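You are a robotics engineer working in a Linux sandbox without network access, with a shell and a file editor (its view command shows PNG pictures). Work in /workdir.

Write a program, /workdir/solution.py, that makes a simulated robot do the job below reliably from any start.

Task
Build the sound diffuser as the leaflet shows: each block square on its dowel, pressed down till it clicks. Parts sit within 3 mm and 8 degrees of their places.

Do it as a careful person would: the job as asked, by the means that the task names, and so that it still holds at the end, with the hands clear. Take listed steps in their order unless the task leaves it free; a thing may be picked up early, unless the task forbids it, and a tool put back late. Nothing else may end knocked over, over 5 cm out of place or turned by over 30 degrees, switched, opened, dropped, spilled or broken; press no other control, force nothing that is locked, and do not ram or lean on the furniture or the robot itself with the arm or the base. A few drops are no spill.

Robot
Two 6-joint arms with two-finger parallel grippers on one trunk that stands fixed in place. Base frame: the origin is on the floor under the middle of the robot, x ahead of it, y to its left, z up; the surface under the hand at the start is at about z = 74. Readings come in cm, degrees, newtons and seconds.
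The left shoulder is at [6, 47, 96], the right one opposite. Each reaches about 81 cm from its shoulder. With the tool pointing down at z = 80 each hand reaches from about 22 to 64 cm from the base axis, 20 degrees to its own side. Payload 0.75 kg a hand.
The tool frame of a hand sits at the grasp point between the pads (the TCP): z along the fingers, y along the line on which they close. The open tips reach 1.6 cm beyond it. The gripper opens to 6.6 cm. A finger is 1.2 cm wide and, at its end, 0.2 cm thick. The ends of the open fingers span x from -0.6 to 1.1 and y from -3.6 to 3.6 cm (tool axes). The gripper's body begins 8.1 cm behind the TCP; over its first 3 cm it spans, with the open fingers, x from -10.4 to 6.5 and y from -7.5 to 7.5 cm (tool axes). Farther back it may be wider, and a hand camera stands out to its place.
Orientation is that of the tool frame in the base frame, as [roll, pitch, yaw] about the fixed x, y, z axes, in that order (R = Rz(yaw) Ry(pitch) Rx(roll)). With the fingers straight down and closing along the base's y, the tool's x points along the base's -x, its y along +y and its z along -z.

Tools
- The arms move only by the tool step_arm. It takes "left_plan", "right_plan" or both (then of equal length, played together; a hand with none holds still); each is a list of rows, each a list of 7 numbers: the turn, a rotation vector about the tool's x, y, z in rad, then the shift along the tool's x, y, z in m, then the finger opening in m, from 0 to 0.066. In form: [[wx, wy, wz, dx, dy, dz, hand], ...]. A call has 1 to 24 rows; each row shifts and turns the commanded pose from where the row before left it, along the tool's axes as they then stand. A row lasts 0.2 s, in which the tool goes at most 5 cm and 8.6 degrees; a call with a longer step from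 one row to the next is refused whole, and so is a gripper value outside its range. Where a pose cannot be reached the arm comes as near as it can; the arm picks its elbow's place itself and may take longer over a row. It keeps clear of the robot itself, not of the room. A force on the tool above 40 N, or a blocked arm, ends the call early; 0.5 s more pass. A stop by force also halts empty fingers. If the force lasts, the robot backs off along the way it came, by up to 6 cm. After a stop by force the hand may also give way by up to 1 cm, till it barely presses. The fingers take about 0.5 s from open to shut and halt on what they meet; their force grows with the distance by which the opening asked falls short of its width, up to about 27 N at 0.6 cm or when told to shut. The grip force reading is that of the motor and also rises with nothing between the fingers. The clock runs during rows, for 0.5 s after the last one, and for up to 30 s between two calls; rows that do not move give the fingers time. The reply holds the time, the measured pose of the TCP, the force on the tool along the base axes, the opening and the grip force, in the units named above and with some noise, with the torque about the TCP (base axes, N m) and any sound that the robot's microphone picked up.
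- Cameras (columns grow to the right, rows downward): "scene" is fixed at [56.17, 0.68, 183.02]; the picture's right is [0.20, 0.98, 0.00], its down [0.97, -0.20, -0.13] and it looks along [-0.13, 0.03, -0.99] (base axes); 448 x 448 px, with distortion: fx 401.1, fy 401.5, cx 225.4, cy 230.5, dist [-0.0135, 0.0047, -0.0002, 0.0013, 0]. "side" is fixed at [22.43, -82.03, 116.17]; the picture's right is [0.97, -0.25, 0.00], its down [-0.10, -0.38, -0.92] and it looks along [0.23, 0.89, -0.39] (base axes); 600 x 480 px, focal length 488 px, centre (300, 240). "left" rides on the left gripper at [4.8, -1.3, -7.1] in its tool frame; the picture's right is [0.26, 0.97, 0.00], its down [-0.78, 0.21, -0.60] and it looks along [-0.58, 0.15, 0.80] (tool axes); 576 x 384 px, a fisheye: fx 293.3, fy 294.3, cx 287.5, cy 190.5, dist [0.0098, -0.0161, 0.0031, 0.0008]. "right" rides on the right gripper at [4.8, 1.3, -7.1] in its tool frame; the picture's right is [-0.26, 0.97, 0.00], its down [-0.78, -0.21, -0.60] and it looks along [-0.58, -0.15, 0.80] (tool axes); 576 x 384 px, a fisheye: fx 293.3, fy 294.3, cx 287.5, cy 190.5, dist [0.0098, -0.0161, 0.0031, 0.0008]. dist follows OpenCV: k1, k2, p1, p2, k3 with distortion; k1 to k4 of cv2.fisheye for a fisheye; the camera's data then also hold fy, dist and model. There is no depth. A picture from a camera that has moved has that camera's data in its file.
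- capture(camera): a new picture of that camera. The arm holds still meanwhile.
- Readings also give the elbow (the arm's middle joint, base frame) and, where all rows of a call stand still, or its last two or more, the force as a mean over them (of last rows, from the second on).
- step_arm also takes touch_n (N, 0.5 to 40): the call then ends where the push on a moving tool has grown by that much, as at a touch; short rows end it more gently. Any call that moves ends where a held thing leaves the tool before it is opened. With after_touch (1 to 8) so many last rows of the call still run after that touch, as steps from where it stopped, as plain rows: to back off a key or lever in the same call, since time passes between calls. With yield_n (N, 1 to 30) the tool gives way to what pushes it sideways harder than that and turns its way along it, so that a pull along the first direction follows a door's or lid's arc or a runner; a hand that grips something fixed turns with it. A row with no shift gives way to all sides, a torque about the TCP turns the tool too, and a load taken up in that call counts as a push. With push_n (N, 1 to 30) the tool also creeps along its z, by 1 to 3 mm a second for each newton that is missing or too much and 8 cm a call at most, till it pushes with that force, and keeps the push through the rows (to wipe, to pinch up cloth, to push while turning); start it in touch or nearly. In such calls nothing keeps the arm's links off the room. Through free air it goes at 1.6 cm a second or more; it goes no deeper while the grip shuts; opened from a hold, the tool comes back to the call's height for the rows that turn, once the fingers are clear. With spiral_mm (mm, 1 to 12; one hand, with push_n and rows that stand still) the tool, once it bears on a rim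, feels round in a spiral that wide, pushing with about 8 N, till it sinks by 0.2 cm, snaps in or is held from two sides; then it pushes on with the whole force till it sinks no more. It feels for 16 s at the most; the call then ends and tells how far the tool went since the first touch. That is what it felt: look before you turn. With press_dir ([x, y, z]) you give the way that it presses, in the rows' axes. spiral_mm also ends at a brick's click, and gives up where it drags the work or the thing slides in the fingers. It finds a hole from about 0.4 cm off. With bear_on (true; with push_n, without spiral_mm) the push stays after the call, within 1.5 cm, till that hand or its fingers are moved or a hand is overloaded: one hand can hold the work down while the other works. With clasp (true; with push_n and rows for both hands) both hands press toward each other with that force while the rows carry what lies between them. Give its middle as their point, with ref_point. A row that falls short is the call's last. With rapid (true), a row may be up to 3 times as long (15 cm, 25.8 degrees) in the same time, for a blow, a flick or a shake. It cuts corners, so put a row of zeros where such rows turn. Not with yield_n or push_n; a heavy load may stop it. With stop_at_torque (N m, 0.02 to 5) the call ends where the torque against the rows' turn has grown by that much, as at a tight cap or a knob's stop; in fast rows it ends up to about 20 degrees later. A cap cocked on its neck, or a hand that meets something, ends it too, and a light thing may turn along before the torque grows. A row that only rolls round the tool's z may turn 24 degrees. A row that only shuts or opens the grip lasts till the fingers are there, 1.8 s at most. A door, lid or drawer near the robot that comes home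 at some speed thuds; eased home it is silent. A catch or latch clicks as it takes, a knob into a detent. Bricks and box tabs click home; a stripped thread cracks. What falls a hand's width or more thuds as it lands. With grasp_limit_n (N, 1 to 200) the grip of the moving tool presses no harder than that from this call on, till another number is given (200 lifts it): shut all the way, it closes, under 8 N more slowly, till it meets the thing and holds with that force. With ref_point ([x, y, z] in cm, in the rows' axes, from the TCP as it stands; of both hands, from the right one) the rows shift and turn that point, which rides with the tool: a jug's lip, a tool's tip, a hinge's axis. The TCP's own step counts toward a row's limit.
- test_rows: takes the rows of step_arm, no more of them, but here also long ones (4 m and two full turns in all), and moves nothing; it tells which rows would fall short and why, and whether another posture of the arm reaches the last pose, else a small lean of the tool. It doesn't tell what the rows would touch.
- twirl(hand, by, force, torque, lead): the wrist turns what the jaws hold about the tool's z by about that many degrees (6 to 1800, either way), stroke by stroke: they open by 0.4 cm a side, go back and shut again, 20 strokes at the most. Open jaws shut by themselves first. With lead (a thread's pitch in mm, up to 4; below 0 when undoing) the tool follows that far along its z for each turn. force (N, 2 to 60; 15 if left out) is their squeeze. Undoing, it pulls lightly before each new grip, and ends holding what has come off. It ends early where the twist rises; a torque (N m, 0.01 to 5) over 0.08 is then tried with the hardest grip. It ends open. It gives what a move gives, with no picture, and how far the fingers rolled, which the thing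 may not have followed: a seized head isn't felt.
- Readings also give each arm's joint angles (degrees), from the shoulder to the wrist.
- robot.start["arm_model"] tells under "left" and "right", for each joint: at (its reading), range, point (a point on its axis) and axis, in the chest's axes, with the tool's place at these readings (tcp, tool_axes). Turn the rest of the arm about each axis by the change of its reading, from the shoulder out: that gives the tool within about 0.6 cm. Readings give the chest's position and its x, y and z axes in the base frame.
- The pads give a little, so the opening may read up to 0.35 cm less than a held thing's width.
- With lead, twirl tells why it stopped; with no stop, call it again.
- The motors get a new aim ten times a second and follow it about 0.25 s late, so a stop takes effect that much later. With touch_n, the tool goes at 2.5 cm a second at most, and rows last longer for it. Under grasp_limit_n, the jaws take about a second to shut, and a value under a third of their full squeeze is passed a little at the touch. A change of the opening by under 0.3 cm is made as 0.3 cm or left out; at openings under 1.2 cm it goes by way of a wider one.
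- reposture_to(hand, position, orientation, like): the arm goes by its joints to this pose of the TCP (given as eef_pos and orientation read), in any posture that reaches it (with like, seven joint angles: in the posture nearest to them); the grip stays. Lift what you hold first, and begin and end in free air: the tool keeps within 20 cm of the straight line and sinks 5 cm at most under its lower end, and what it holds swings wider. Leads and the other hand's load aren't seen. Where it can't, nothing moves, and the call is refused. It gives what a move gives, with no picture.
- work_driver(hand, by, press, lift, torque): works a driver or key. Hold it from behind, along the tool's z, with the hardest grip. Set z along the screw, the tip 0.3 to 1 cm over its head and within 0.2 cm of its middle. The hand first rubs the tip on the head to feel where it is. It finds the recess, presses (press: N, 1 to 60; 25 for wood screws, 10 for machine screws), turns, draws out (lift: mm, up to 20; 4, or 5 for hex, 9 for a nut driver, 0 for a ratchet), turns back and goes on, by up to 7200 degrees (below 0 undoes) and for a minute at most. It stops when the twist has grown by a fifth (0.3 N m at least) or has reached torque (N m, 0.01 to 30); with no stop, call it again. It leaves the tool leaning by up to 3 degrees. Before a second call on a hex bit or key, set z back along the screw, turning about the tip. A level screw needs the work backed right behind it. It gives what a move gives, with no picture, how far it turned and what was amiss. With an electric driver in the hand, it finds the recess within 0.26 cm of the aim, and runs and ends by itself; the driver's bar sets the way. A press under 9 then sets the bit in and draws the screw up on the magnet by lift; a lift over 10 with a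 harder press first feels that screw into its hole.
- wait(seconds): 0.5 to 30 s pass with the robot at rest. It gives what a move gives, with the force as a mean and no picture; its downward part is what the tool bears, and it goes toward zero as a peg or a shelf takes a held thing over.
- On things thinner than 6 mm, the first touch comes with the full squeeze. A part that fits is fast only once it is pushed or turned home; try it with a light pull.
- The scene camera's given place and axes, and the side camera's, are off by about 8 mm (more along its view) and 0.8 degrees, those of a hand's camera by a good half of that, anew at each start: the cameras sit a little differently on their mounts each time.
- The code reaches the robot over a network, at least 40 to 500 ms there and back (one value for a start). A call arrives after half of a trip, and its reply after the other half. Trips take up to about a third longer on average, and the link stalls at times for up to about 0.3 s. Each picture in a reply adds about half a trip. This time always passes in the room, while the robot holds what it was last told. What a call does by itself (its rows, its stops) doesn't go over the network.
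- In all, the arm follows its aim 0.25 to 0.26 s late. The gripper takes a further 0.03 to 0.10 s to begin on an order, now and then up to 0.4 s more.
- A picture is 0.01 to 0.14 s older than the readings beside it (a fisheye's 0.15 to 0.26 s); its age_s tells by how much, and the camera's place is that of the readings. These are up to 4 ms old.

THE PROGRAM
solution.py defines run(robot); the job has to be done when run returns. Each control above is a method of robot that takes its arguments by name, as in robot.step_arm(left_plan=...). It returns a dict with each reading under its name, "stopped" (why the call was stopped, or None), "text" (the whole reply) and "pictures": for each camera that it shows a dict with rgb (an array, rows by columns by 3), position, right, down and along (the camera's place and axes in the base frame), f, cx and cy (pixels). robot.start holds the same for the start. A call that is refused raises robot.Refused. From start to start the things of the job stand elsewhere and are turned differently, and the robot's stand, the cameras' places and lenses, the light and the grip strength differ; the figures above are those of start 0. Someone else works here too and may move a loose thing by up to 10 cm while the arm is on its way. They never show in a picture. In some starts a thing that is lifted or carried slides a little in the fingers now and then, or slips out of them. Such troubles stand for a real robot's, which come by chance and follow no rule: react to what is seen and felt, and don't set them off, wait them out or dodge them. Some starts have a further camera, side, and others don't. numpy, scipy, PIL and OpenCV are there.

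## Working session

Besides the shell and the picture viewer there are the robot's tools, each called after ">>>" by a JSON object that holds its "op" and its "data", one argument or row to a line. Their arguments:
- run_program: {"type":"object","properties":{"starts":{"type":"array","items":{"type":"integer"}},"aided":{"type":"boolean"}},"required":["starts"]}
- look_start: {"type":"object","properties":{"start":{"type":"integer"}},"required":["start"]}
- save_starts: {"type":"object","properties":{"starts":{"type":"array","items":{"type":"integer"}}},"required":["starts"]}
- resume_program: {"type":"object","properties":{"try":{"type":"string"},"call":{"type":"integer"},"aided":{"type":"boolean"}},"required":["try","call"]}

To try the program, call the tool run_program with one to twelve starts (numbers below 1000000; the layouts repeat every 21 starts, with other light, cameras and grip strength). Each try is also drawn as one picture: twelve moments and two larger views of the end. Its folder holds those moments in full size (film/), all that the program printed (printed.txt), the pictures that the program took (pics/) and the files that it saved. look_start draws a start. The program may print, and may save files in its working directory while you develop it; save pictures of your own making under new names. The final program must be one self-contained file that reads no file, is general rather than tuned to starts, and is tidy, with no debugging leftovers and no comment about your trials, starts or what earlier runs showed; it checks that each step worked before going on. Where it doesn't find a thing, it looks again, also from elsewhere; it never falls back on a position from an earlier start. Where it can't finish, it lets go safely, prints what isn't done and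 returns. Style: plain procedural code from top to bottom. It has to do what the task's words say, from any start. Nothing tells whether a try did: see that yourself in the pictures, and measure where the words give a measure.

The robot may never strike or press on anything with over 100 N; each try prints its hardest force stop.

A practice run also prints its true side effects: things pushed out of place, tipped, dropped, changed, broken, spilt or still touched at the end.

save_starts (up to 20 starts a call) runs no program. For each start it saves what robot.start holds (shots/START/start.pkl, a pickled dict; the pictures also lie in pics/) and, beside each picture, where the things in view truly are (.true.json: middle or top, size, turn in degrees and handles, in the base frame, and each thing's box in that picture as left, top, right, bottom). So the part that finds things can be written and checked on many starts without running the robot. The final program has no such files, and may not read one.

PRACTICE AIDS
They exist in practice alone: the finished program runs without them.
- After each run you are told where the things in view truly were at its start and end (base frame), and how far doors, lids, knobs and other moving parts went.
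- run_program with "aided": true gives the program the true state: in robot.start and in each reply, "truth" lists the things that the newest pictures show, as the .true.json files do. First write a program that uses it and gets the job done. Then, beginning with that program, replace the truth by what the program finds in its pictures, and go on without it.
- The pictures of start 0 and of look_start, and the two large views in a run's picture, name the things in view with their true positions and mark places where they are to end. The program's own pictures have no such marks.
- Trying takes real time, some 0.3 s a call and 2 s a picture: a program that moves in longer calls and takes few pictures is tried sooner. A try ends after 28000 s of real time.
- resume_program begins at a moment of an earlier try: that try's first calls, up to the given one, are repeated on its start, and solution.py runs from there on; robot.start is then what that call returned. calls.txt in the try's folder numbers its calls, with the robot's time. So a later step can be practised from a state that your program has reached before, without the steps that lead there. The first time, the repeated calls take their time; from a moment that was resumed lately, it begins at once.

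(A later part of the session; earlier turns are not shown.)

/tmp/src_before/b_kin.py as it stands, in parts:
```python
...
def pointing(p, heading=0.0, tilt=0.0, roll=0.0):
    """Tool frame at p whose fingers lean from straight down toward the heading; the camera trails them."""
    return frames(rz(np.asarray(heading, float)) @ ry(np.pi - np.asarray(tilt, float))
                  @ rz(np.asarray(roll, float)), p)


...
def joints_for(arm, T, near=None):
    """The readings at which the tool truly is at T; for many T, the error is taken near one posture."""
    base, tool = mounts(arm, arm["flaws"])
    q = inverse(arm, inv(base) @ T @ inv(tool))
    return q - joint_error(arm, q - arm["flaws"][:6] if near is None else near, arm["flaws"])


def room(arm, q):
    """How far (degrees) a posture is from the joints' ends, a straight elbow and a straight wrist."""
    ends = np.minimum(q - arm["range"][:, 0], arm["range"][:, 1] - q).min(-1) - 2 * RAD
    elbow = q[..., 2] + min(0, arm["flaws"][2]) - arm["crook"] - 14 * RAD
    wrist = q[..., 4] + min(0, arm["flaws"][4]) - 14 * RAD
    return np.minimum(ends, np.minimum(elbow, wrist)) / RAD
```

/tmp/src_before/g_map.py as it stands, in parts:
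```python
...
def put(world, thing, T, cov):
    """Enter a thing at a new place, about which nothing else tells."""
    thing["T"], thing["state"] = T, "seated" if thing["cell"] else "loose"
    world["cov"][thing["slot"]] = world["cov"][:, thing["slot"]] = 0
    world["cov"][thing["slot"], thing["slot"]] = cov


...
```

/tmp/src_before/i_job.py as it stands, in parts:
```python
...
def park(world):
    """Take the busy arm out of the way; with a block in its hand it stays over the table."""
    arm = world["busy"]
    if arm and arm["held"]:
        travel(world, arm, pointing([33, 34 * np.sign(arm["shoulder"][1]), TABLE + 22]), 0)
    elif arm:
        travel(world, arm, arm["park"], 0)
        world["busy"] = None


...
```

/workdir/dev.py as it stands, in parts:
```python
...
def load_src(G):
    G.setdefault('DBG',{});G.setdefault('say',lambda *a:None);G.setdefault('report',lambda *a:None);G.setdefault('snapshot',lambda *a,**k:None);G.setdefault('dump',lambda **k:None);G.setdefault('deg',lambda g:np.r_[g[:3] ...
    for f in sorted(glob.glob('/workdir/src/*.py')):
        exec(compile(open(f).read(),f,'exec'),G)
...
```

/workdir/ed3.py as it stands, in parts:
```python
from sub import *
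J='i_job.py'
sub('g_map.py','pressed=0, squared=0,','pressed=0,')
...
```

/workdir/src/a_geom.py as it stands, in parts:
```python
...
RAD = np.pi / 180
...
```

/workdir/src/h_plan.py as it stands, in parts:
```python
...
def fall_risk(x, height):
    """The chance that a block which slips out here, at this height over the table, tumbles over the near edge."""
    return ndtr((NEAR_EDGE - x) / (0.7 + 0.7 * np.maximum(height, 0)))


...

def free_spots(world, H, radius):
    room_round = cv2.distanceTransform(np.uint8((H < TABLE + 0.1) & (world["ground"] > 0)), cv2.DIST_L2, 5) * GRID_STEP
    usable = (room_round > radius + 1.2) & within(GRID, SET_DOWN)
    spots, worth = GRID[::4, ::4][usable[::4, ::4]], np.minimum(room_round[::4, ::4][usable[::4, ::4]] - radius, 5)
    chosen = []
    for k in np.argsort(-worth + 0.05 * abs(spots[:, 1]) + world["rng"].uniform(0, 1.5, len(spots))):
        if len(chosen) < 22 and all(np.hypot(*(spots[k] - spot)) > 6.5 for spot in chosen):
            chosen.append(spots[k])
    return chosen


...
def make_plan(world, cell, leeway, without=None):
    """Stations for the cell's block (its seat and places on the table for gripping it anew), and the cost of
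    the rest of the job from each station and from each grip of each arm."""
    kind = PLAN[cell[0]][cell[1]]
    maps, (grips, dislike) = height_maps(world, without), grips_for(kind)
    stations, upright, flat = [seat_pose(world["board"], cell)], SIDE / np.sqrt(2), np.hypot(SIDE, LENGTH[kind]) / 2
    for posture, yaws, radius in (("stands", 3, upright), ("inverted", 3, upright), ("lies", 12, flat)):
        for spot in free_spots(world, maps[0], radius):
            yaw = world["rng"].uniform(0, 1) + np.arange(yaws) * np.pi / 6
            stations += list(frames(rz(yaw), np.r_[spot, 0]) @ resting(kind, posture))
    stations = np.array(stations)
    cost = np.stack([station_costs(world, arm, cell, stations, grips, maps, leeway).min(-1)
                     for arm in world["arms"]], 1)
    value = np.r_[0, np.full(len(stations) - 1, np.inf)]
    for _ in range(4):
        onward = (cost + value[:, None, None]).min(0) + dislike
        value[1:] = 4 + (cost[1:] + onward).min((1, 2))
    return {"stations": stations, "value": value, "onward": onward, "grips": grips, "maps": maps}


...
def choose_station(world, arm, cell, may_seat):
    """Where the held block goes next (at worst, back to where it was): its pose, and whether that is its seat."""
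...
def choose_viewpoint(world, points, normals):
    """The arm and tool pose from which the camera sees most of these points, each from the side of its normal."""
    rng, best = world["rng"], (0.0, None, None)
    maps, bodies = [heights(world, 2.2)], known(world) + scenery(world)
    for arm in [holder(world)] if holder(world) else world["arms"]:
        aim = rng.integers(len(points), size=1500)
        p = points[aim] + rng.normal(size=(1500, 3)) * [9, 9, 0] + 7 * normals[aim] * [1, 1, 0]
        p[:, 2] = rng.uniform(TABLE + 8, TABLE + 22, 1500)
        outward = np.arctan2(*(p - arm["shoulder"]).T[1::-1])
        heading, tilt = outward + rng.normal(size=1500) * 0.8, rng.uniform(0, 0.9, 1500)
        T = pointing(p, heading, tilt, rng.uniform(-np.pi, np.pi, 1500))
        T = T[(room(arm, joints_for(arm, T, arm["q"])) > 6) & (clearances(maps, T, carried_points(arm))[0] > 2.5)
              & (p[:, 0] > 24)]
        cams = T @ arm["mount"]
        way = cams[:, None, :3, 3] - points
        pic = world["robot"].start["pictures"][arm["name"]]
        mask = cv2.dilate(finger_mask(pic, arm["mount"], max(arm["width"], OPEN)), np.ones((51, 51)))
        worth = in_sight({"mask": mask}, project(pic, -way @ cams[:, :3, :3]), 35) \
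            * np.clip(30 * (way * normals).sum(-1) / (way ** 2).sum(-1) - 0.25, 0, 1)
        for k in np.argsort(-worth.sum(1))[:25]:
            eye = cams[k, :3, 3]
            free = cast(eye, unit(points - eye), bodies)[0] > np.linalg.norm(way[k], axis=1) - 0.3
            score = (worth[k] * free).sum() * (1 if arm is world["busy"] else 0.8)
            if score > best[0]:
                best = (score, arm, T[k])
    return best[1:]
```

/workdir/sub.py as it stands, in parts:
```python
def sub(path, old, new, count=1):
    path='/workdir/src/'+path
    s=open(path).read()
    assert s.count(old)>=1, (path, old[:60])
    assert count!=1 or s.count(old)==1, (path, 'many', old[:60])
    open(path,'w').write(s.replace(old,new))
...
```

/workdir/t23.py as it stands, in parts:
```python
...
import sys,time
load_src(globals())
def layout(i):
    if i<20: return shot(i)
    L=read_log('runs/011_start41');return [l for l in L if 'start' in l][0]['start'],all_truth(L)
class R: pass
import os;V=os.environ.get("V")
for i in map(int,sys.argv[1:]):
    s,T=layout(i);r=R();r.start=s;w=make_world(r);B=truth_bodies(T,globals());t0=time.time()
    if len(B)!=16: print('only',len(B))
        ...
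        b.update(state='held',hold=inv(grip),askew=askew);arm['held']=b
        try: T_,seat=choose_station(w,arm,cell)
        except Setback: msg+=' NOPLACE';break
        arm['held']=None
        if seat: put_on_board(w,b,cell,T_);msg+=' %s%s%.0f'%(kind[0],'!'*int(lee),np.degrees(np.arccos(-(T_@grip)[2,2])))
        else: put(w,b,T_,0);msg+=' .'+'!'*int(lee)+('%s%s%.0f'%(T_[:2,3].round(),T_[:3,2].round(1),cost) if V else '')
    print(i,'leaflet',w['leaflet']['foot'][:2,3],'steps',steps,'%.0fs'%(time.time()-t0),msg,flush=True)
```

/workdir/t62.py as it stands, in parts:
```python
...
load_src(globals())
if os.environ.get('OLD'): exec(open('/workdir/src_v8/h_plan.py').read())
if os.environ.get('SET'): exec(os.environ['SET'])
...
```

```bash
cd /workdir; python3 - <<'E'
from sub import *
sub('h_plan.py','value[1:] = 4 + (cost[1:] + onward).min((1, 2))','value[1:] = 4 + 15 * fall_risk(stations[1:, 0, 3], 7) + (cost[1:] + onward).min((1, 2))')
sub('h_plan.py','''    chosen = []
    for k in np.argsort(-worth + 0.05 * abs(spots[:, 1]) + world["rng"].uniform(0, 1.5, len(spots))):
''','''    worth, chosen = worth - 0.05 * abs(spots[:, 1]) - 8 * fall_risk(spots[:, 0], 7), []
    for k in np.argsort(-worth + world["rng"].uniform(0, 1.5, len(spots))):
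''')
s=open('t23.py').read()
s=s.replace("load_src(globals())\n","load_src(globals())\nimport os\nif os.environ.get('OLD'): exec(open('/workdir/src_v8/h_plan.py').read())\nTOT=np.zeros(5)\n")
s=s.replace("choose_station(w,arm,cell)","choose_station(w,arm,cell,not askew)")
s=s.replace("        else: put(w,b,T_,0);","        else: TOT+=[1,ndtr((27-T_[0,3])/5.6),T_[0,3]>58,0,0];put(w,b,T_,0);")
s=s.replace("        arm['held']=None\n","        arm['held']=None;tl=np.arccos(-(T_@grip)[2,2])/RAD;TOT[3:]+=[tl>55,room(arm,joints_for(arm,T_@grip))<5]\n")
s+="print('stations, risk, far, tilted, cramped',TOT)\n"
open('t23.py','w').write(s)
E
OLD=1 python3 t23.py $(seq 0 20) > /tmp/a1 2>&1 & python3 t23.py $(seq 0 20) > /tmp/a2 2>&1; wait; cut -c1-200 /tmp/a1; cut -c1-200 /tmp/a2
```

```text
0 leaflet [66.48  1.93] steps 24 9s  c24 c24 c12 . c24 o45 . o45 o65 . o45 t45 . t45 .! t45 <haul [61.1 10.5] 4.3 cant 18> .! t45 . b45 . b45 . b45
1 leaflet [64.79 -3.23] steps 24 9s  c12 c0 c0 c0 . o45 . o45 . o45 . o65 t55 . t45 . t55 . t45 b55 . b35 . b45
2 leaflet [66.26  6.25] steps 23 8s  c24 c24 c24 . c0 o45 . o45 . o45 . o45 t65 . t12 . t45 t65 . b45 b65 . b45
3 leaflet [66.05 -1.68] steps 19 6s  c24 c12 c24 c35 o65 . o45 o65 . o65 t55 t55 t55 . t24 b55 b45 <haul [70.3 27.2] 6.0 cant 27> .! b45
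4 leaflet [67.13  5.9 ] steps 20 7s  c24 c24 c24 . c0 o45 o55 . o0 . o45 t35 t45 t55 . t45 b55 b65 . b45
5 leaflet [62.55 -1.99] steps 27 9s  c45 c12 c0 . . . . c45 o45 . o24 o45 . o12 . t45 t45 . t45 <haul [66.1 30.2] 2.1 cant -9> .! . t24 . b45 b55 . b24
6 leaflet [65.36  6.6 ] steps 24 9s  c24 c24 c24 . c0 o45 . o45 . o45 . o45 t55 . t45 . t45 . t45 b45 . b45 . b55
7 leaflet [65.15  5.94] steps 20 7s  c24 c24 c24 c24 o55 o55 . o45 . o45 t55 . t12 t65 t65 b55 . b45 . b45
8 leaflet [67.43  6.67] steps 19 7s  c24 c24 c12 . c0 o45 . o55 o65 <haul [ 73.8 -19.5] 3.3 cant -9> .! o45 t45 t45 t55 t55 b45 b45 . b55
9 leaflet [66.16 -2.03] steps 22 7s  c45 c0 c0 .! c0 . o45 . o24 . o45 . o45 t45 t55 t65 . t12 b45 b45 . b45
10 leaflet [64.89 12.98] steps 25 9s  c12 c12 c0 .! c12 o55 . o45 .! o45 <haul [60.8 13.9] 0.1 cant -0> .! o45 . t12 t55 . t45 . t45 . b0 . b45 . b45
11 leaflet [66.29  7.11] steps 20 7s  c24 c24 c24 . c0 o55 o65 . o45 . o45 t45 t65 t55 . t45 b55 b45 . b45
12 leaflet [63.82 -6.21] steps 23 9s  c45 c0 c0 c0 o45 . o45 . o45 . o35 . t45 t65 t65 . . t12 b55 . b45 . b45
13 leaflet [62.63 -8.12] steps 20 7s  c45 c24 c0 c0 o35 o55 . o45 . o55 t55 t65 . t12 . . t12 b45 b45 b65
14 leaflet [66.62 -4.57] steps 19 7s  c35 c0 c0 c45 o45 o65 . o45 . o45 t45 t45 t45 .! t12 b45 b55 <haul [72.9 29.4] 5.0 cant 18> .! b45
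15 leaflet [68.34  7.67] steps 20 8s  c24 c45 c24 c35 o55 o45 . o0 . o45 t45 t55 . t45 .! t45 b24 b12 <haul [ 67.7 -18.8] 3.6 cant -9> .! b45
16 leaflet [60.88  0.71] steps 18 5s  c24 c0 c0 c24 o45 o55 o55 o55 t65 . t12 . t12 . t45 b45 b45 b55
17 leaflet [62.97 -5.22] steps 19 6s  c35 c12 c12 c0 . o45 o55 o55 o55 t65 t55 . t45 . t45 b55 b55 <haul [66.6 29.4] 2.5 cant 18> .! b45
18 leaflet [63.37  4.66] steps 20 8s  c12 c35 c35 c!24 o35 o45 . o45 . o45 t55 t45 t65 . t45 b45 . b45 <haul [55.8 47.9] 2.1 cant 9> .! b45
19 leaflet [65.55 13.6 ] steps 21 8s  c12 c12 c24 . c0 . o45 o45 . o45 <haul [71.3 41.9] 0.8 cant -9> .! o45 t65 t65 t65 . t45 b45 b55 . b0
20 leaflet [65.08 -3.63] steps 22 8s  c45 c0 c0 c0 o45 . o45 . o45 <haul [65.  22.5] 0.1 cant 0> .! o45 t65 t45 . t12 <haul [ 69.5 -31.4] 3.4 cant 18> .! . t12 . b45 b45 b55
stations, risk, far, tilted, cramped [134.     9.84   1.    32.    12.  ]
0 leaflet [66.48  1.93] steps 24 8s  c24 c24 c12 . c24 o45 . o12 o65 . o45 t45 . t45 .! t45 <haul [61.1 10.5] 4.3 cant 18> .! t45 . b45 . b45 . b45
1 leaflet [64.79 -3.23] steps 24 9s  c12 c0 c0 c0 . o45 . o45 . o45 . o35 t55 . t45 . t45 . t55 b55 . b35 . b45
2 leaflet [66.26  6.25] steps 22 7s  c24 c24 c24 . c0 o45 . o45 . o45 . o45 t65 t65 t45 . t45 . b45 b65 . b45
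3 leaflet [66.05 -1.68] steps 19 7s  c24 c12 c24 c35 o65 . o45 o65 . o55 t55 t55 t55 . t24 b55 b45 <haul [70.3 27.2] 6.0 cant 27> .! b45
4 leaflet [67.13  5.9 ] steps 20 7s  c24 c24 c24 . c24 o45 o55 . o45 . o45 t35 t45 t55 . t45 b55 b65 . b55
5 leaflet [62.55 -1.99] steps 26 9s  c45 c12 c0 . . . c45 o45 . o24 o45 . o35 . t45 t45 . t45 <haul [66.1 30.2] 2.1 cant -9> .! . t12 . b45 b55 . b24
6 leaflet [65.36  6.6 ] steps 24 8s  c24 c24 c24 . c0 o45 . o45 . o45 . o45 t55 . t45 . t55 . t45 b45 . b45 . b45
7 leaflet [65.15  5.94] steps 21 7s  c24 c24 c24 c24 o55 o55 . o45 . o45 t55 . t45 t55 . t35 b55 . b45 . b45
8 leaflet [67.43  6.67] steps 20 7s  c24 c24 c12 . c0 o45 . o45 . o55 <haul [ 73.8 -19.5] 3.3 cant -9> .! o65 t45 t45 t55 t55 b45 b45 . b45
9 leaflet [66.16 -2.03] steps 20 7s  c45 c0 c0 .! c0 o55 . o45 o65 . o35 t45 t55 t65 . t12 b45 b45 . b45
10 leaflet [64.89 12.98] steps 25 10s  c12 c12 c0 .! c12 o55 . o45 .! o55 <haul [60.8 13.9] 0.1 cant -0> .! o55 . t24 t55 . t45 . t45 . b24 . b45 . b45
11 leaflet [66.29  7.11] steps 20 7s  c24 c24 c24 . c0 o55 o65 . o45 . o45 t45 t65 t55 . t45 b55 b45 . b45
12 leaflet [63.82 -6.21] steps 23 9s  c45 c0 c0 c0 o45 . o45 . o45 . o35 . t45 t65 t65 . . t12 b55 . b45 . b45
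13 leaflet [62.63 -8.12] steps 20 7s  c45 c24 c0 c0 o35 o55 . o45 . o55 t55 t65 . t12 . . t12 b45 b45 b65
14 leaflet [66.62 -4.57] steps 19 7s  c35 c0 c0 c45 o45 o65 . o45 . o45 t45 t45 t45 .! t45 b45 b55 <haul [72.9 29.4] 5.0 cant 18> .! b45
15 leaflet [68.34  7.67] steps 20 8s  c24 c45 c24 c35 o55 o45 . o45 . o24 t45 t55 . t45 .! t45 b24 b12 <haul [ 67.7 -18.8] 3.6 cant -9> .! b45
16 leaflet [60.88  0.71] steps 17 5s  c24 c0 c0 c24 o45 o55 o55 o55 t65 . t12 . t45 t65 b45 b45 b55
17 leaflet [62.97 -5.22] steps 20 7s  c35 c12 c12 c0 . o45 o55 o55 . o45 t65 t55 . t45 . t45 b55 b55 <haul [66.6 29.4] 2.5 cant 18> .! b45
18 leaflet [63.37  4.66] steps 21 9s  c12 c35 c35 c!24 . o35 o45 . o0 . o45 t55 t45 t65 . t45 b45 . b45 <haul [55.8 47.9] 2.1 cant 9> .! b45
19 leaflet [65.55 13.6 ] steps 21 8s  c12 c12 c24 . c0 . o45 o45 . o45 <haul [71.3 41.9] 0.8 cant -9> .! o45 t65 t65 t65 . t45 b45 b55 . b0
20 leaflet [65.08 -3.63] steps 22 8s  c45 c0 c0 c0 o45 . o45 . o55 <haul [65.  22.5] 0.1 cant 0> .! o55 t65 t45 . t24 <haul [ 69.5 -31.4] 3.4 cant 18> .! . t12 . b45 b45 b55
stations, risk, far, tilted, cramped [133.     2.81  21.    30.    16.  ]
```

```bash
cd /workdir; python3 - <<'E'
from sub import *
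sub('h_plan.py','value[1:] = 4 + 15 * fall_risk(stations[1:, 0, 3], 7) + (cost[1:] + onward).min((1, 2))','value[1:] = 4 + spot_dislike(stations[1:, 0, 3]) + (cost[1:] + onward).min((1, 2))')
sub('h_plan.py','- 8 * fall_risk(spots[:, 0], 7), []','- 0.5 * spot_dislike(spots[:, 0]), []')
sub('h_plan.py','''def free_spots(''','''def spot_dislike(x):
    """A block is best set down well inside the table's edge and well short of the leaflet."""
    return 15 * fall_risk(x, 7) + np.clip((x - 54) / 4, 0, 1.5)


def free_spots(''')
sub('h_plan.py','& (p[:, 0] > 24)]','& (p[:, 0] > NEAR_EDGE + (10 if arm["held"] else -3))]')
sub('i_job.py','pointing([33, 34 * np.sign','pointing([NEAR_EDGE + 15, 34 * np.sign')
E
python3 t23.py $(seq 0 10) > /tmp/a1 2>&1 & python3 t23.py $(seq 11 20) > /tmp/a2 2>&1; wait; cut -c1-200 /tmp/a1; cut -c1-200 /tmp/a2
```

```text
0 leaflet [66.48  1.93] steps 24 9s  c24 c24 c12 . c24 o45 . o55 o65 . o45 t45 . t45 .! t45 <haul [61.1 10.5] 4.3 cant 18> .! t45 . b45 . b45 . b45
1 leaflet [64.79 -3.23] steps 24 9s  c12 c0 c0 c0 . o45 . o45 . o45 . o35 t55 . t45 . t45 . t45 b55 . b35 . b45
2 leaflet [66.26  6.25] steps 22 7s  c24 c24 c24 . c0 o45 . o45 . o45 . o45 t65 t65 t45 . t45 . b45 b65 . b45
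3 leaflet [66.05 -1.68] steps 19 7s  c24 c12 c24 c35 o65 . o45 o65 . o45 t55 t55 t55 . t24 b55 b45 <haul [70.3 27.2] 6.0 cant 27> .! b45
4 leaflet [67.13  5.9 ] steps 20 7s  c24 c24 c24 . c24 o45 o55 . o45 . o45 t35 t45 t55 . t45 b55 b65 . b55
5 leaflet [62.55 -1.99] steps 26 9s  c45 c12 c0 . . . c45 o45 . o24 o45 . o35 . t45 t45 . t45 <haul [66.1 30.2] 2.1 cant -9> .! . t12 . b45 b55 . b45
6 leaflet [65.36  6.6 ] steps 24 8s  c24 c24 c24 . c0 o45 . o45 . o45 . o45 t55 . t45 . t55 . t55 b45 . b45 . b45
7 leaflet [65.15  5.94] steps 21 7s  c24 c24 c24 c24 o55 o55 . o45 . o45 t55 . t45 t55 . t12 b55 . b45 . b45
8 leaflet [67.43  6.67] steps 19 7s  c24 c24 c12 . c0 o45 . o45 o65 <haul [ 73.8 -19.5] 3.3 cant -9> .! o45 t45 t45 t55 t55 b45 b45 . b45
9 leaflet [66.16 -2.03] steps 20 7s  c45 c0 c0 .! c0 o55 . o45 o65 . o35 t45 t55 t65 . t12 b45 b45 . b45
10 leaflet [64.89 12.98] steps 25 10s  c12 c12 c0 .! c12 o55 . o45 .! o55 <haul [60.8 13.9] 0.1 cant -0> .! o55 . t24 t55 . t65 . t45 . b35 . b45 . b45
stations, risk, far, tilted, cramped [79.    1.99  0.   13.    8.  ]
11 leaflet [66.29  7.11] steps 20 7s  c24 c24 c24 . c24 o55 o65 . o45 . o45 t45 t65 t55 . t45 b55 b45 . b45
12 leaflet [63.82 -6.21] steps 23 8s  c45 c0 c0 c0 o45 . o45 . o45 . o35 . t45 t65 t65 . . t12 b55 . b45 . b45
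13 leaflet [62.63 -8.12] steps 20 7s  c45 c24 c0 c0 o35 o55 . o45 . o55 t55 t65 . t12 . . t12 b45 b45 b65
14 leaflet [66.62 -4.57] steps 19 7s  c35 c0 c0 c45 o45 o65 . o45 . o45 t45 t45 t45 .! t45 b45 b55 <haul [72.9 29.4] 5.0 cant 18> .! b45
15 leaflet [68.34  7.67] steps 20 8s  c24 c45 c24 c35 o55 o45 . o45 . o35 t45 t55 . t45 .! t45 b24 b12 <haul [ 67.7 -18.8] 3.6 cant -9> .! b55
16 leaflet [60.88  0.71] steps 17 5s  c24 c0 c0 c24 o45 o55 o55 o55 t65 . t45 t45 . t45 b45 b45 b55
17 leaflet [62.97 -5.22] steps 20 7s  c35 c12 c12 c0 . o45 o55 o55 . o45 t65 t55 . t45 . t45 b55 b55 <haul [66.6 29.4] 2.5 cant 18> .! b45
18 leaflet [63.37  4.66] steps 24 9s  c12 c35 c35 . . . . c35 o35 o45 . o0 . o45 t55 t45 t65 . t45 b45 . b45 <haul [55.8 47.9] 2.1 cant 9> .! b45
19 leaflet [65.55 13.6 ] steps 21 8s  c12 c12 c24 . c0 . o45 o45 . o45 <haul [71.3 41.9] 0.8 cant -9> .! o45 t65 t65 t65 . t45 b45 b55 . b0
20 leaflet [65.08 -3.63] steps 22 8s  c45 c0 c0 c0 o45 . o45 . o55 <haul [65.  22.5] 0.1 cant 0> .! o45 t65 t45 . t45 <haul [ 69.5 -31.4] 3.4 cant 18> .! . t12 . b45 b45 b55
stations, risk, far, tilted, cramped [56.    1.08  1.   15.    5.  ]
```

```bash
cd /workdir; V=1 python3 t23.py 5 18 12 13 | cut -c1-700
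```

```text
5 leaflet [62.55 -1.99] steps 26 10s  c45 c12 c0 .[57. 37.][0. 0. 1.]25 .[32.  6.][0.3 1.  0. ]19 .[ 33. -22.][ 0. -1.  0.]12 c45 o45 .[ 53. -34.][0. 0. 1.]6 o24 o45 .[42. 11.][0. 0. 1.]7 o35 .[50. 39.][-0.9 -0.5  0. ]6 t45 t45 .[ 43. -24.][-1.   0.2  0. ]8 t45 <haul [66.1 30.2] 2.1 cant -9> .![35. 15.][-0.8 -0.6  0. ]2 .[ 53. -21.][0. 0. 1.]6 t12 .[ 52. -21.][-1.  0.  0.]6 b45 b55 .[ 50. -30.][-0.9  0.5  0. ]6 b45
18 leaflet [63.37  4.66] steps 24 9s  c12 c35 c35 .[ 53. -32.][0. 0. 1.]25 .[ 54. -28.][-0.3  0.9  0. ]24 .[35. 10.][-0.7 -0.7  0. ]10 .[60. 33.][-0.8  0.6  0. ]13 c35 o35 o45 .[46. 33.][0. 0. 1.]6 o0 .[47. 39.][-1.  -0.3  0. ]7 o45 t55 t45 t65 .[52. 39.][-0.9 -0.5  0. ]6 t45 b45 .[ 40. -10.][-0.9  0.4  0. ]11 b45 <haul [55.8 47.9] 2.1 cant 9> .![54. 36.][-0.8  0.6  0. ]2 b45
12 leaflet [63.82 -6.21] steps 23 8s  c45 c0 c0 c0 o45 .[ 52. -34.][-0.7  0.7  0. ]8 o45 .[54. 28.][0.2 1.  0. ]6 o45 .[54. 26.][0. 0. 1.]8 o35 .[53. 39.][-0.9 -0.3  0. ]6 t45 t65 t65 .[ 52. -23.][-0.9  0.3  0. ]10 .[ 53. -24.][0. 0. 1.]5 t12 b55 .[54. 30.][-0.2  1.   0. ]6 b45 .[51. 26.][0.1 1.  0. ]7 b45
13 leaflet [62.63 -8.12] steps 20 6s  c45 c24 c0 c0 o35 o55 .[50. 37.][-0.9 -0.5  0. ]6 o45 .[33.  0.][ 0.1 -1.   0. ]8 o55 t55 t65 .[ 45. -25.][0. 0. 1.]6 t12 .[ 53. -21.][-1.   0.2  0. ]10 .[ 53. -21.][0. 0. 1.]5 t12 b45 b45 b65
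stations, risk, far, tilted, cramped [33.    0.64  1.    7.    3.  ]
```

```bash
cd /workdir; sed -i "s/;t0=time.time()$/;t0=time.time();w['rng']=np.random.default_rng(int(os.environ.get('SEED',0)))/" t23.py; grep -c SEED t23.py; (for s in 1 2; do SEED=$s OLD=1 python3 t23.py $(seq 0 20); done > /tmp/a1 2>&1) & (for s in 1 2; do SEED=$s python3 t23.py $(seq 0 20); done > /tmp/a2 2>&1); wait; for f in /tmp/a1 /tmp/a2; do grep -E "stations|STUCK|NOPLACE|\. \. \. " $f | cut -c1-180; echo; done
```

```text
1
5 leaflet [62.55 -1.99] steps 26 9s  c45 c12 c0 . . . c45 o45 . o24 o45 . o35 . t45 t45 . t45 <haul [66.1 30.2] 2.1 cant -9> .! . t12 . b45 b55 . b45
stations, risk, far, tilted, cramped [133.    10.13   1.    29.    14.  ]
5 leaflet [62.55 -1.99] steps 26 9s  c45 c12 c0 . . . c45 o45 . o24 o45 . o24 . t45 t45 . t45 <haul [66.1 30.2] 2.1 cant -9> .! . t12 . b45 b55 . b24
stations, risk, far, tilted, cramped [133.    10.08   1.    31.    14.  ]

5 leaflet [62.55 -1.99] steps 26 9s  c45 c12 c0 . . . c45 o45 . o45 o45 . o35 . t45 t45 . t45 <haul [66.1 30.2] 2.1 cant -9> .! . t12 . b45 b55 . b45
stations, risk, far, tilted, cramped [132.    2.5   0.   30.   14. ]
5 leaflet [62.55 -1.99] steps 27 9s  c45 c12 c0 . . . . c45 o45 . o24 o45 . o55 . t45 t45 . t45 <haul [66.1 30.2] 2.1 cant -9> .! . t12 . b45 b55 . b45
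stations, risk, far, tilted, cramped [134.    3.3   1.   28.   12. ]
```

```bash
cd /workdir; cp -r src src_v9
python3 build.py --final; python3 lint.py; python3 build.py; sed -n '/^def fall_risk/,/^def pose_costs/p' src/h_plan.py
```

```text
2302 lines
def fall_risk(x, height):
    """The chance that a block which slips out here, at this height over the table, tumbles over the near edge."""
    return ndtr((NEAR_EDGE - x) / (0.7 + 0.7 * np.maximum(height, 0)))


def carry_risk(block, poses):
    """How bad it would be to lose the held block at these tool poses."""
    P = poses @ block["hold"]
    height = P[..., 2, 3] - abs(P[..., 2, :3]) @ block["half"] - TABLE
    return 0.1 * height + 60 * fall_risk(P[..., 0, 3], height)


def ways_to(arm, T, shapes):
    """Five postures along a way to the true pose T, for each of these shapes."""
    here, goal = true_pose(arm), joints_for(arm, T)
    first = joints_for(arm, frames(here[:3, :3], here[:3, 3] + shapes[:, :3]), arm["q"])
    last = joints_for(arm, frames(T[:3, :3], T[:3, 3] + shapes[:, 3:6]), goal)
    middle = forward(arm, (first + last) / 2 + shapes[:, 10:])
    bulge = (middle - (forward(arm, first) + forward(arm, last)) / 2)[:, :3, 3]
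    middle[:, :3, 3] += shapes[:, 6:9] - shapes[:, 9:10] * bulge
    return np.stack(np.broadcast_arrays(arm["q"], first, inverse(arm, middle), last, goal), 1)


def rate_ways(world, arm, ways, maps):
    """For each way, its cost, and by how much it runs into something, a joint's end or the other arm."""
    share, points = np.linspace(0, 1, 13)[1:, None], carried_points(arm)
    q = (ways[:, :-1, None] * (1 - share) + ways[:, 1:, None] * share).reshape(len(ways), -1, 6)
    base, tool = mounts(arm, arm["flaws"])
    error = np.linspace(*(joint_error(arm, end, arm["flaws"]) for end in ways[0, ::4]), q.shape[1])
    poses = base @ forward(arm, q + error) @ tool
    tight, near, wide = clearances(maps, poses, points)
    buried = max(-clearances(maps, true_pose(arm), points)[0], 0) * np.pad(1 - share[:, 0] ** 2, (0, 3 * len(share)))
    _, wrist, hand = links(other_arm(world, arm), other_arm(world, arm)["q"])
    body = poses[..., :3, 3] - 10 * poses[..., :3, 2]
    apart = np.linalg.norm(body[..., None, :] - [wrist, hand[:3, 3] - 8 * hand[:3, 2]], axis=-1).min(-1)
    cramped = min(0, room(arm, ways[0, ::4]).min()) - room(arm, q) - 1
    fault = sum(np.maximum(x, 0).max(1) for x in (-tight - buried, cramped, min(22, apart[0, 0] - 1) - apart))
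    steps = np.linalg.norm(np.diff(poses[..., :3, 3], axis=1), axis=-1) + 8 * np.abs(np.diff(q, axis=1)).max(-1)
    risk = 3 * np.clip(2 - wide, 0, 4) + 25 * np.clip(1.8 - near, 0, 4)
    risk += carry_risk(arm["held"], poses) if arm["held"] else 0
    return ((1 + risk[:, 1:]) * steps).sum(1) + 3000 * np.minimum(fault, 0.2) + 200 * fault, fault


def travel(world, arm, T, rest=1):
    """Take the tool to the true pose T by a short way well clear of everything; a block is carried low and well
    inside the table's edge."""
    rng, maps = world["rng"], [heights(world, margin) for margin in (0.1, 1.0, 2.2)]
    shapes = np.r_[[np.zeros(len(WAY_SHAPE))], WAY_SHAPE + WAY_SPREAD * rng.normal(size=(120, len(WAY_SHAPE)))]
    for _ in range(20):
        shapes[:, [2, 5]] = shapes[:, [2, 5]].clip(0, 22)
        ways = ways_to(arm, T, shapes)
        cost, fault = rate_ways(world, arm, ways, maps)
        best = np.argsort(cost)[:4]
        children = np.repeat(shapes[best], 12, 0)
        change = WAY_SPREAD * rng.normal(size=children.shape) * (rng.random(children.shape) < 0.3)
        shapes = np.r_[shapes[best], children + change * rng.uniform(0.2, 3.0 if fault[best[0]] else 1.3, (48, 1))]
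    say('      travel', arm['name'], T[:3, 3], 'cost %.0f fault %.2f' % (cost[best[0]], fault[best[0]]), 'goal', ways[0, -1] / RAD)  #dbg
    if fault[best[0]] > 0.25:
        raise Setback("no free way for the %s arm" % arm["name"])
    follow(arm, paced(arm, ways[best[0]], 3.0), rest)


def pose_costs(world, arm, T, maps, lift, leeway=0.0, opening=OPEN):
```

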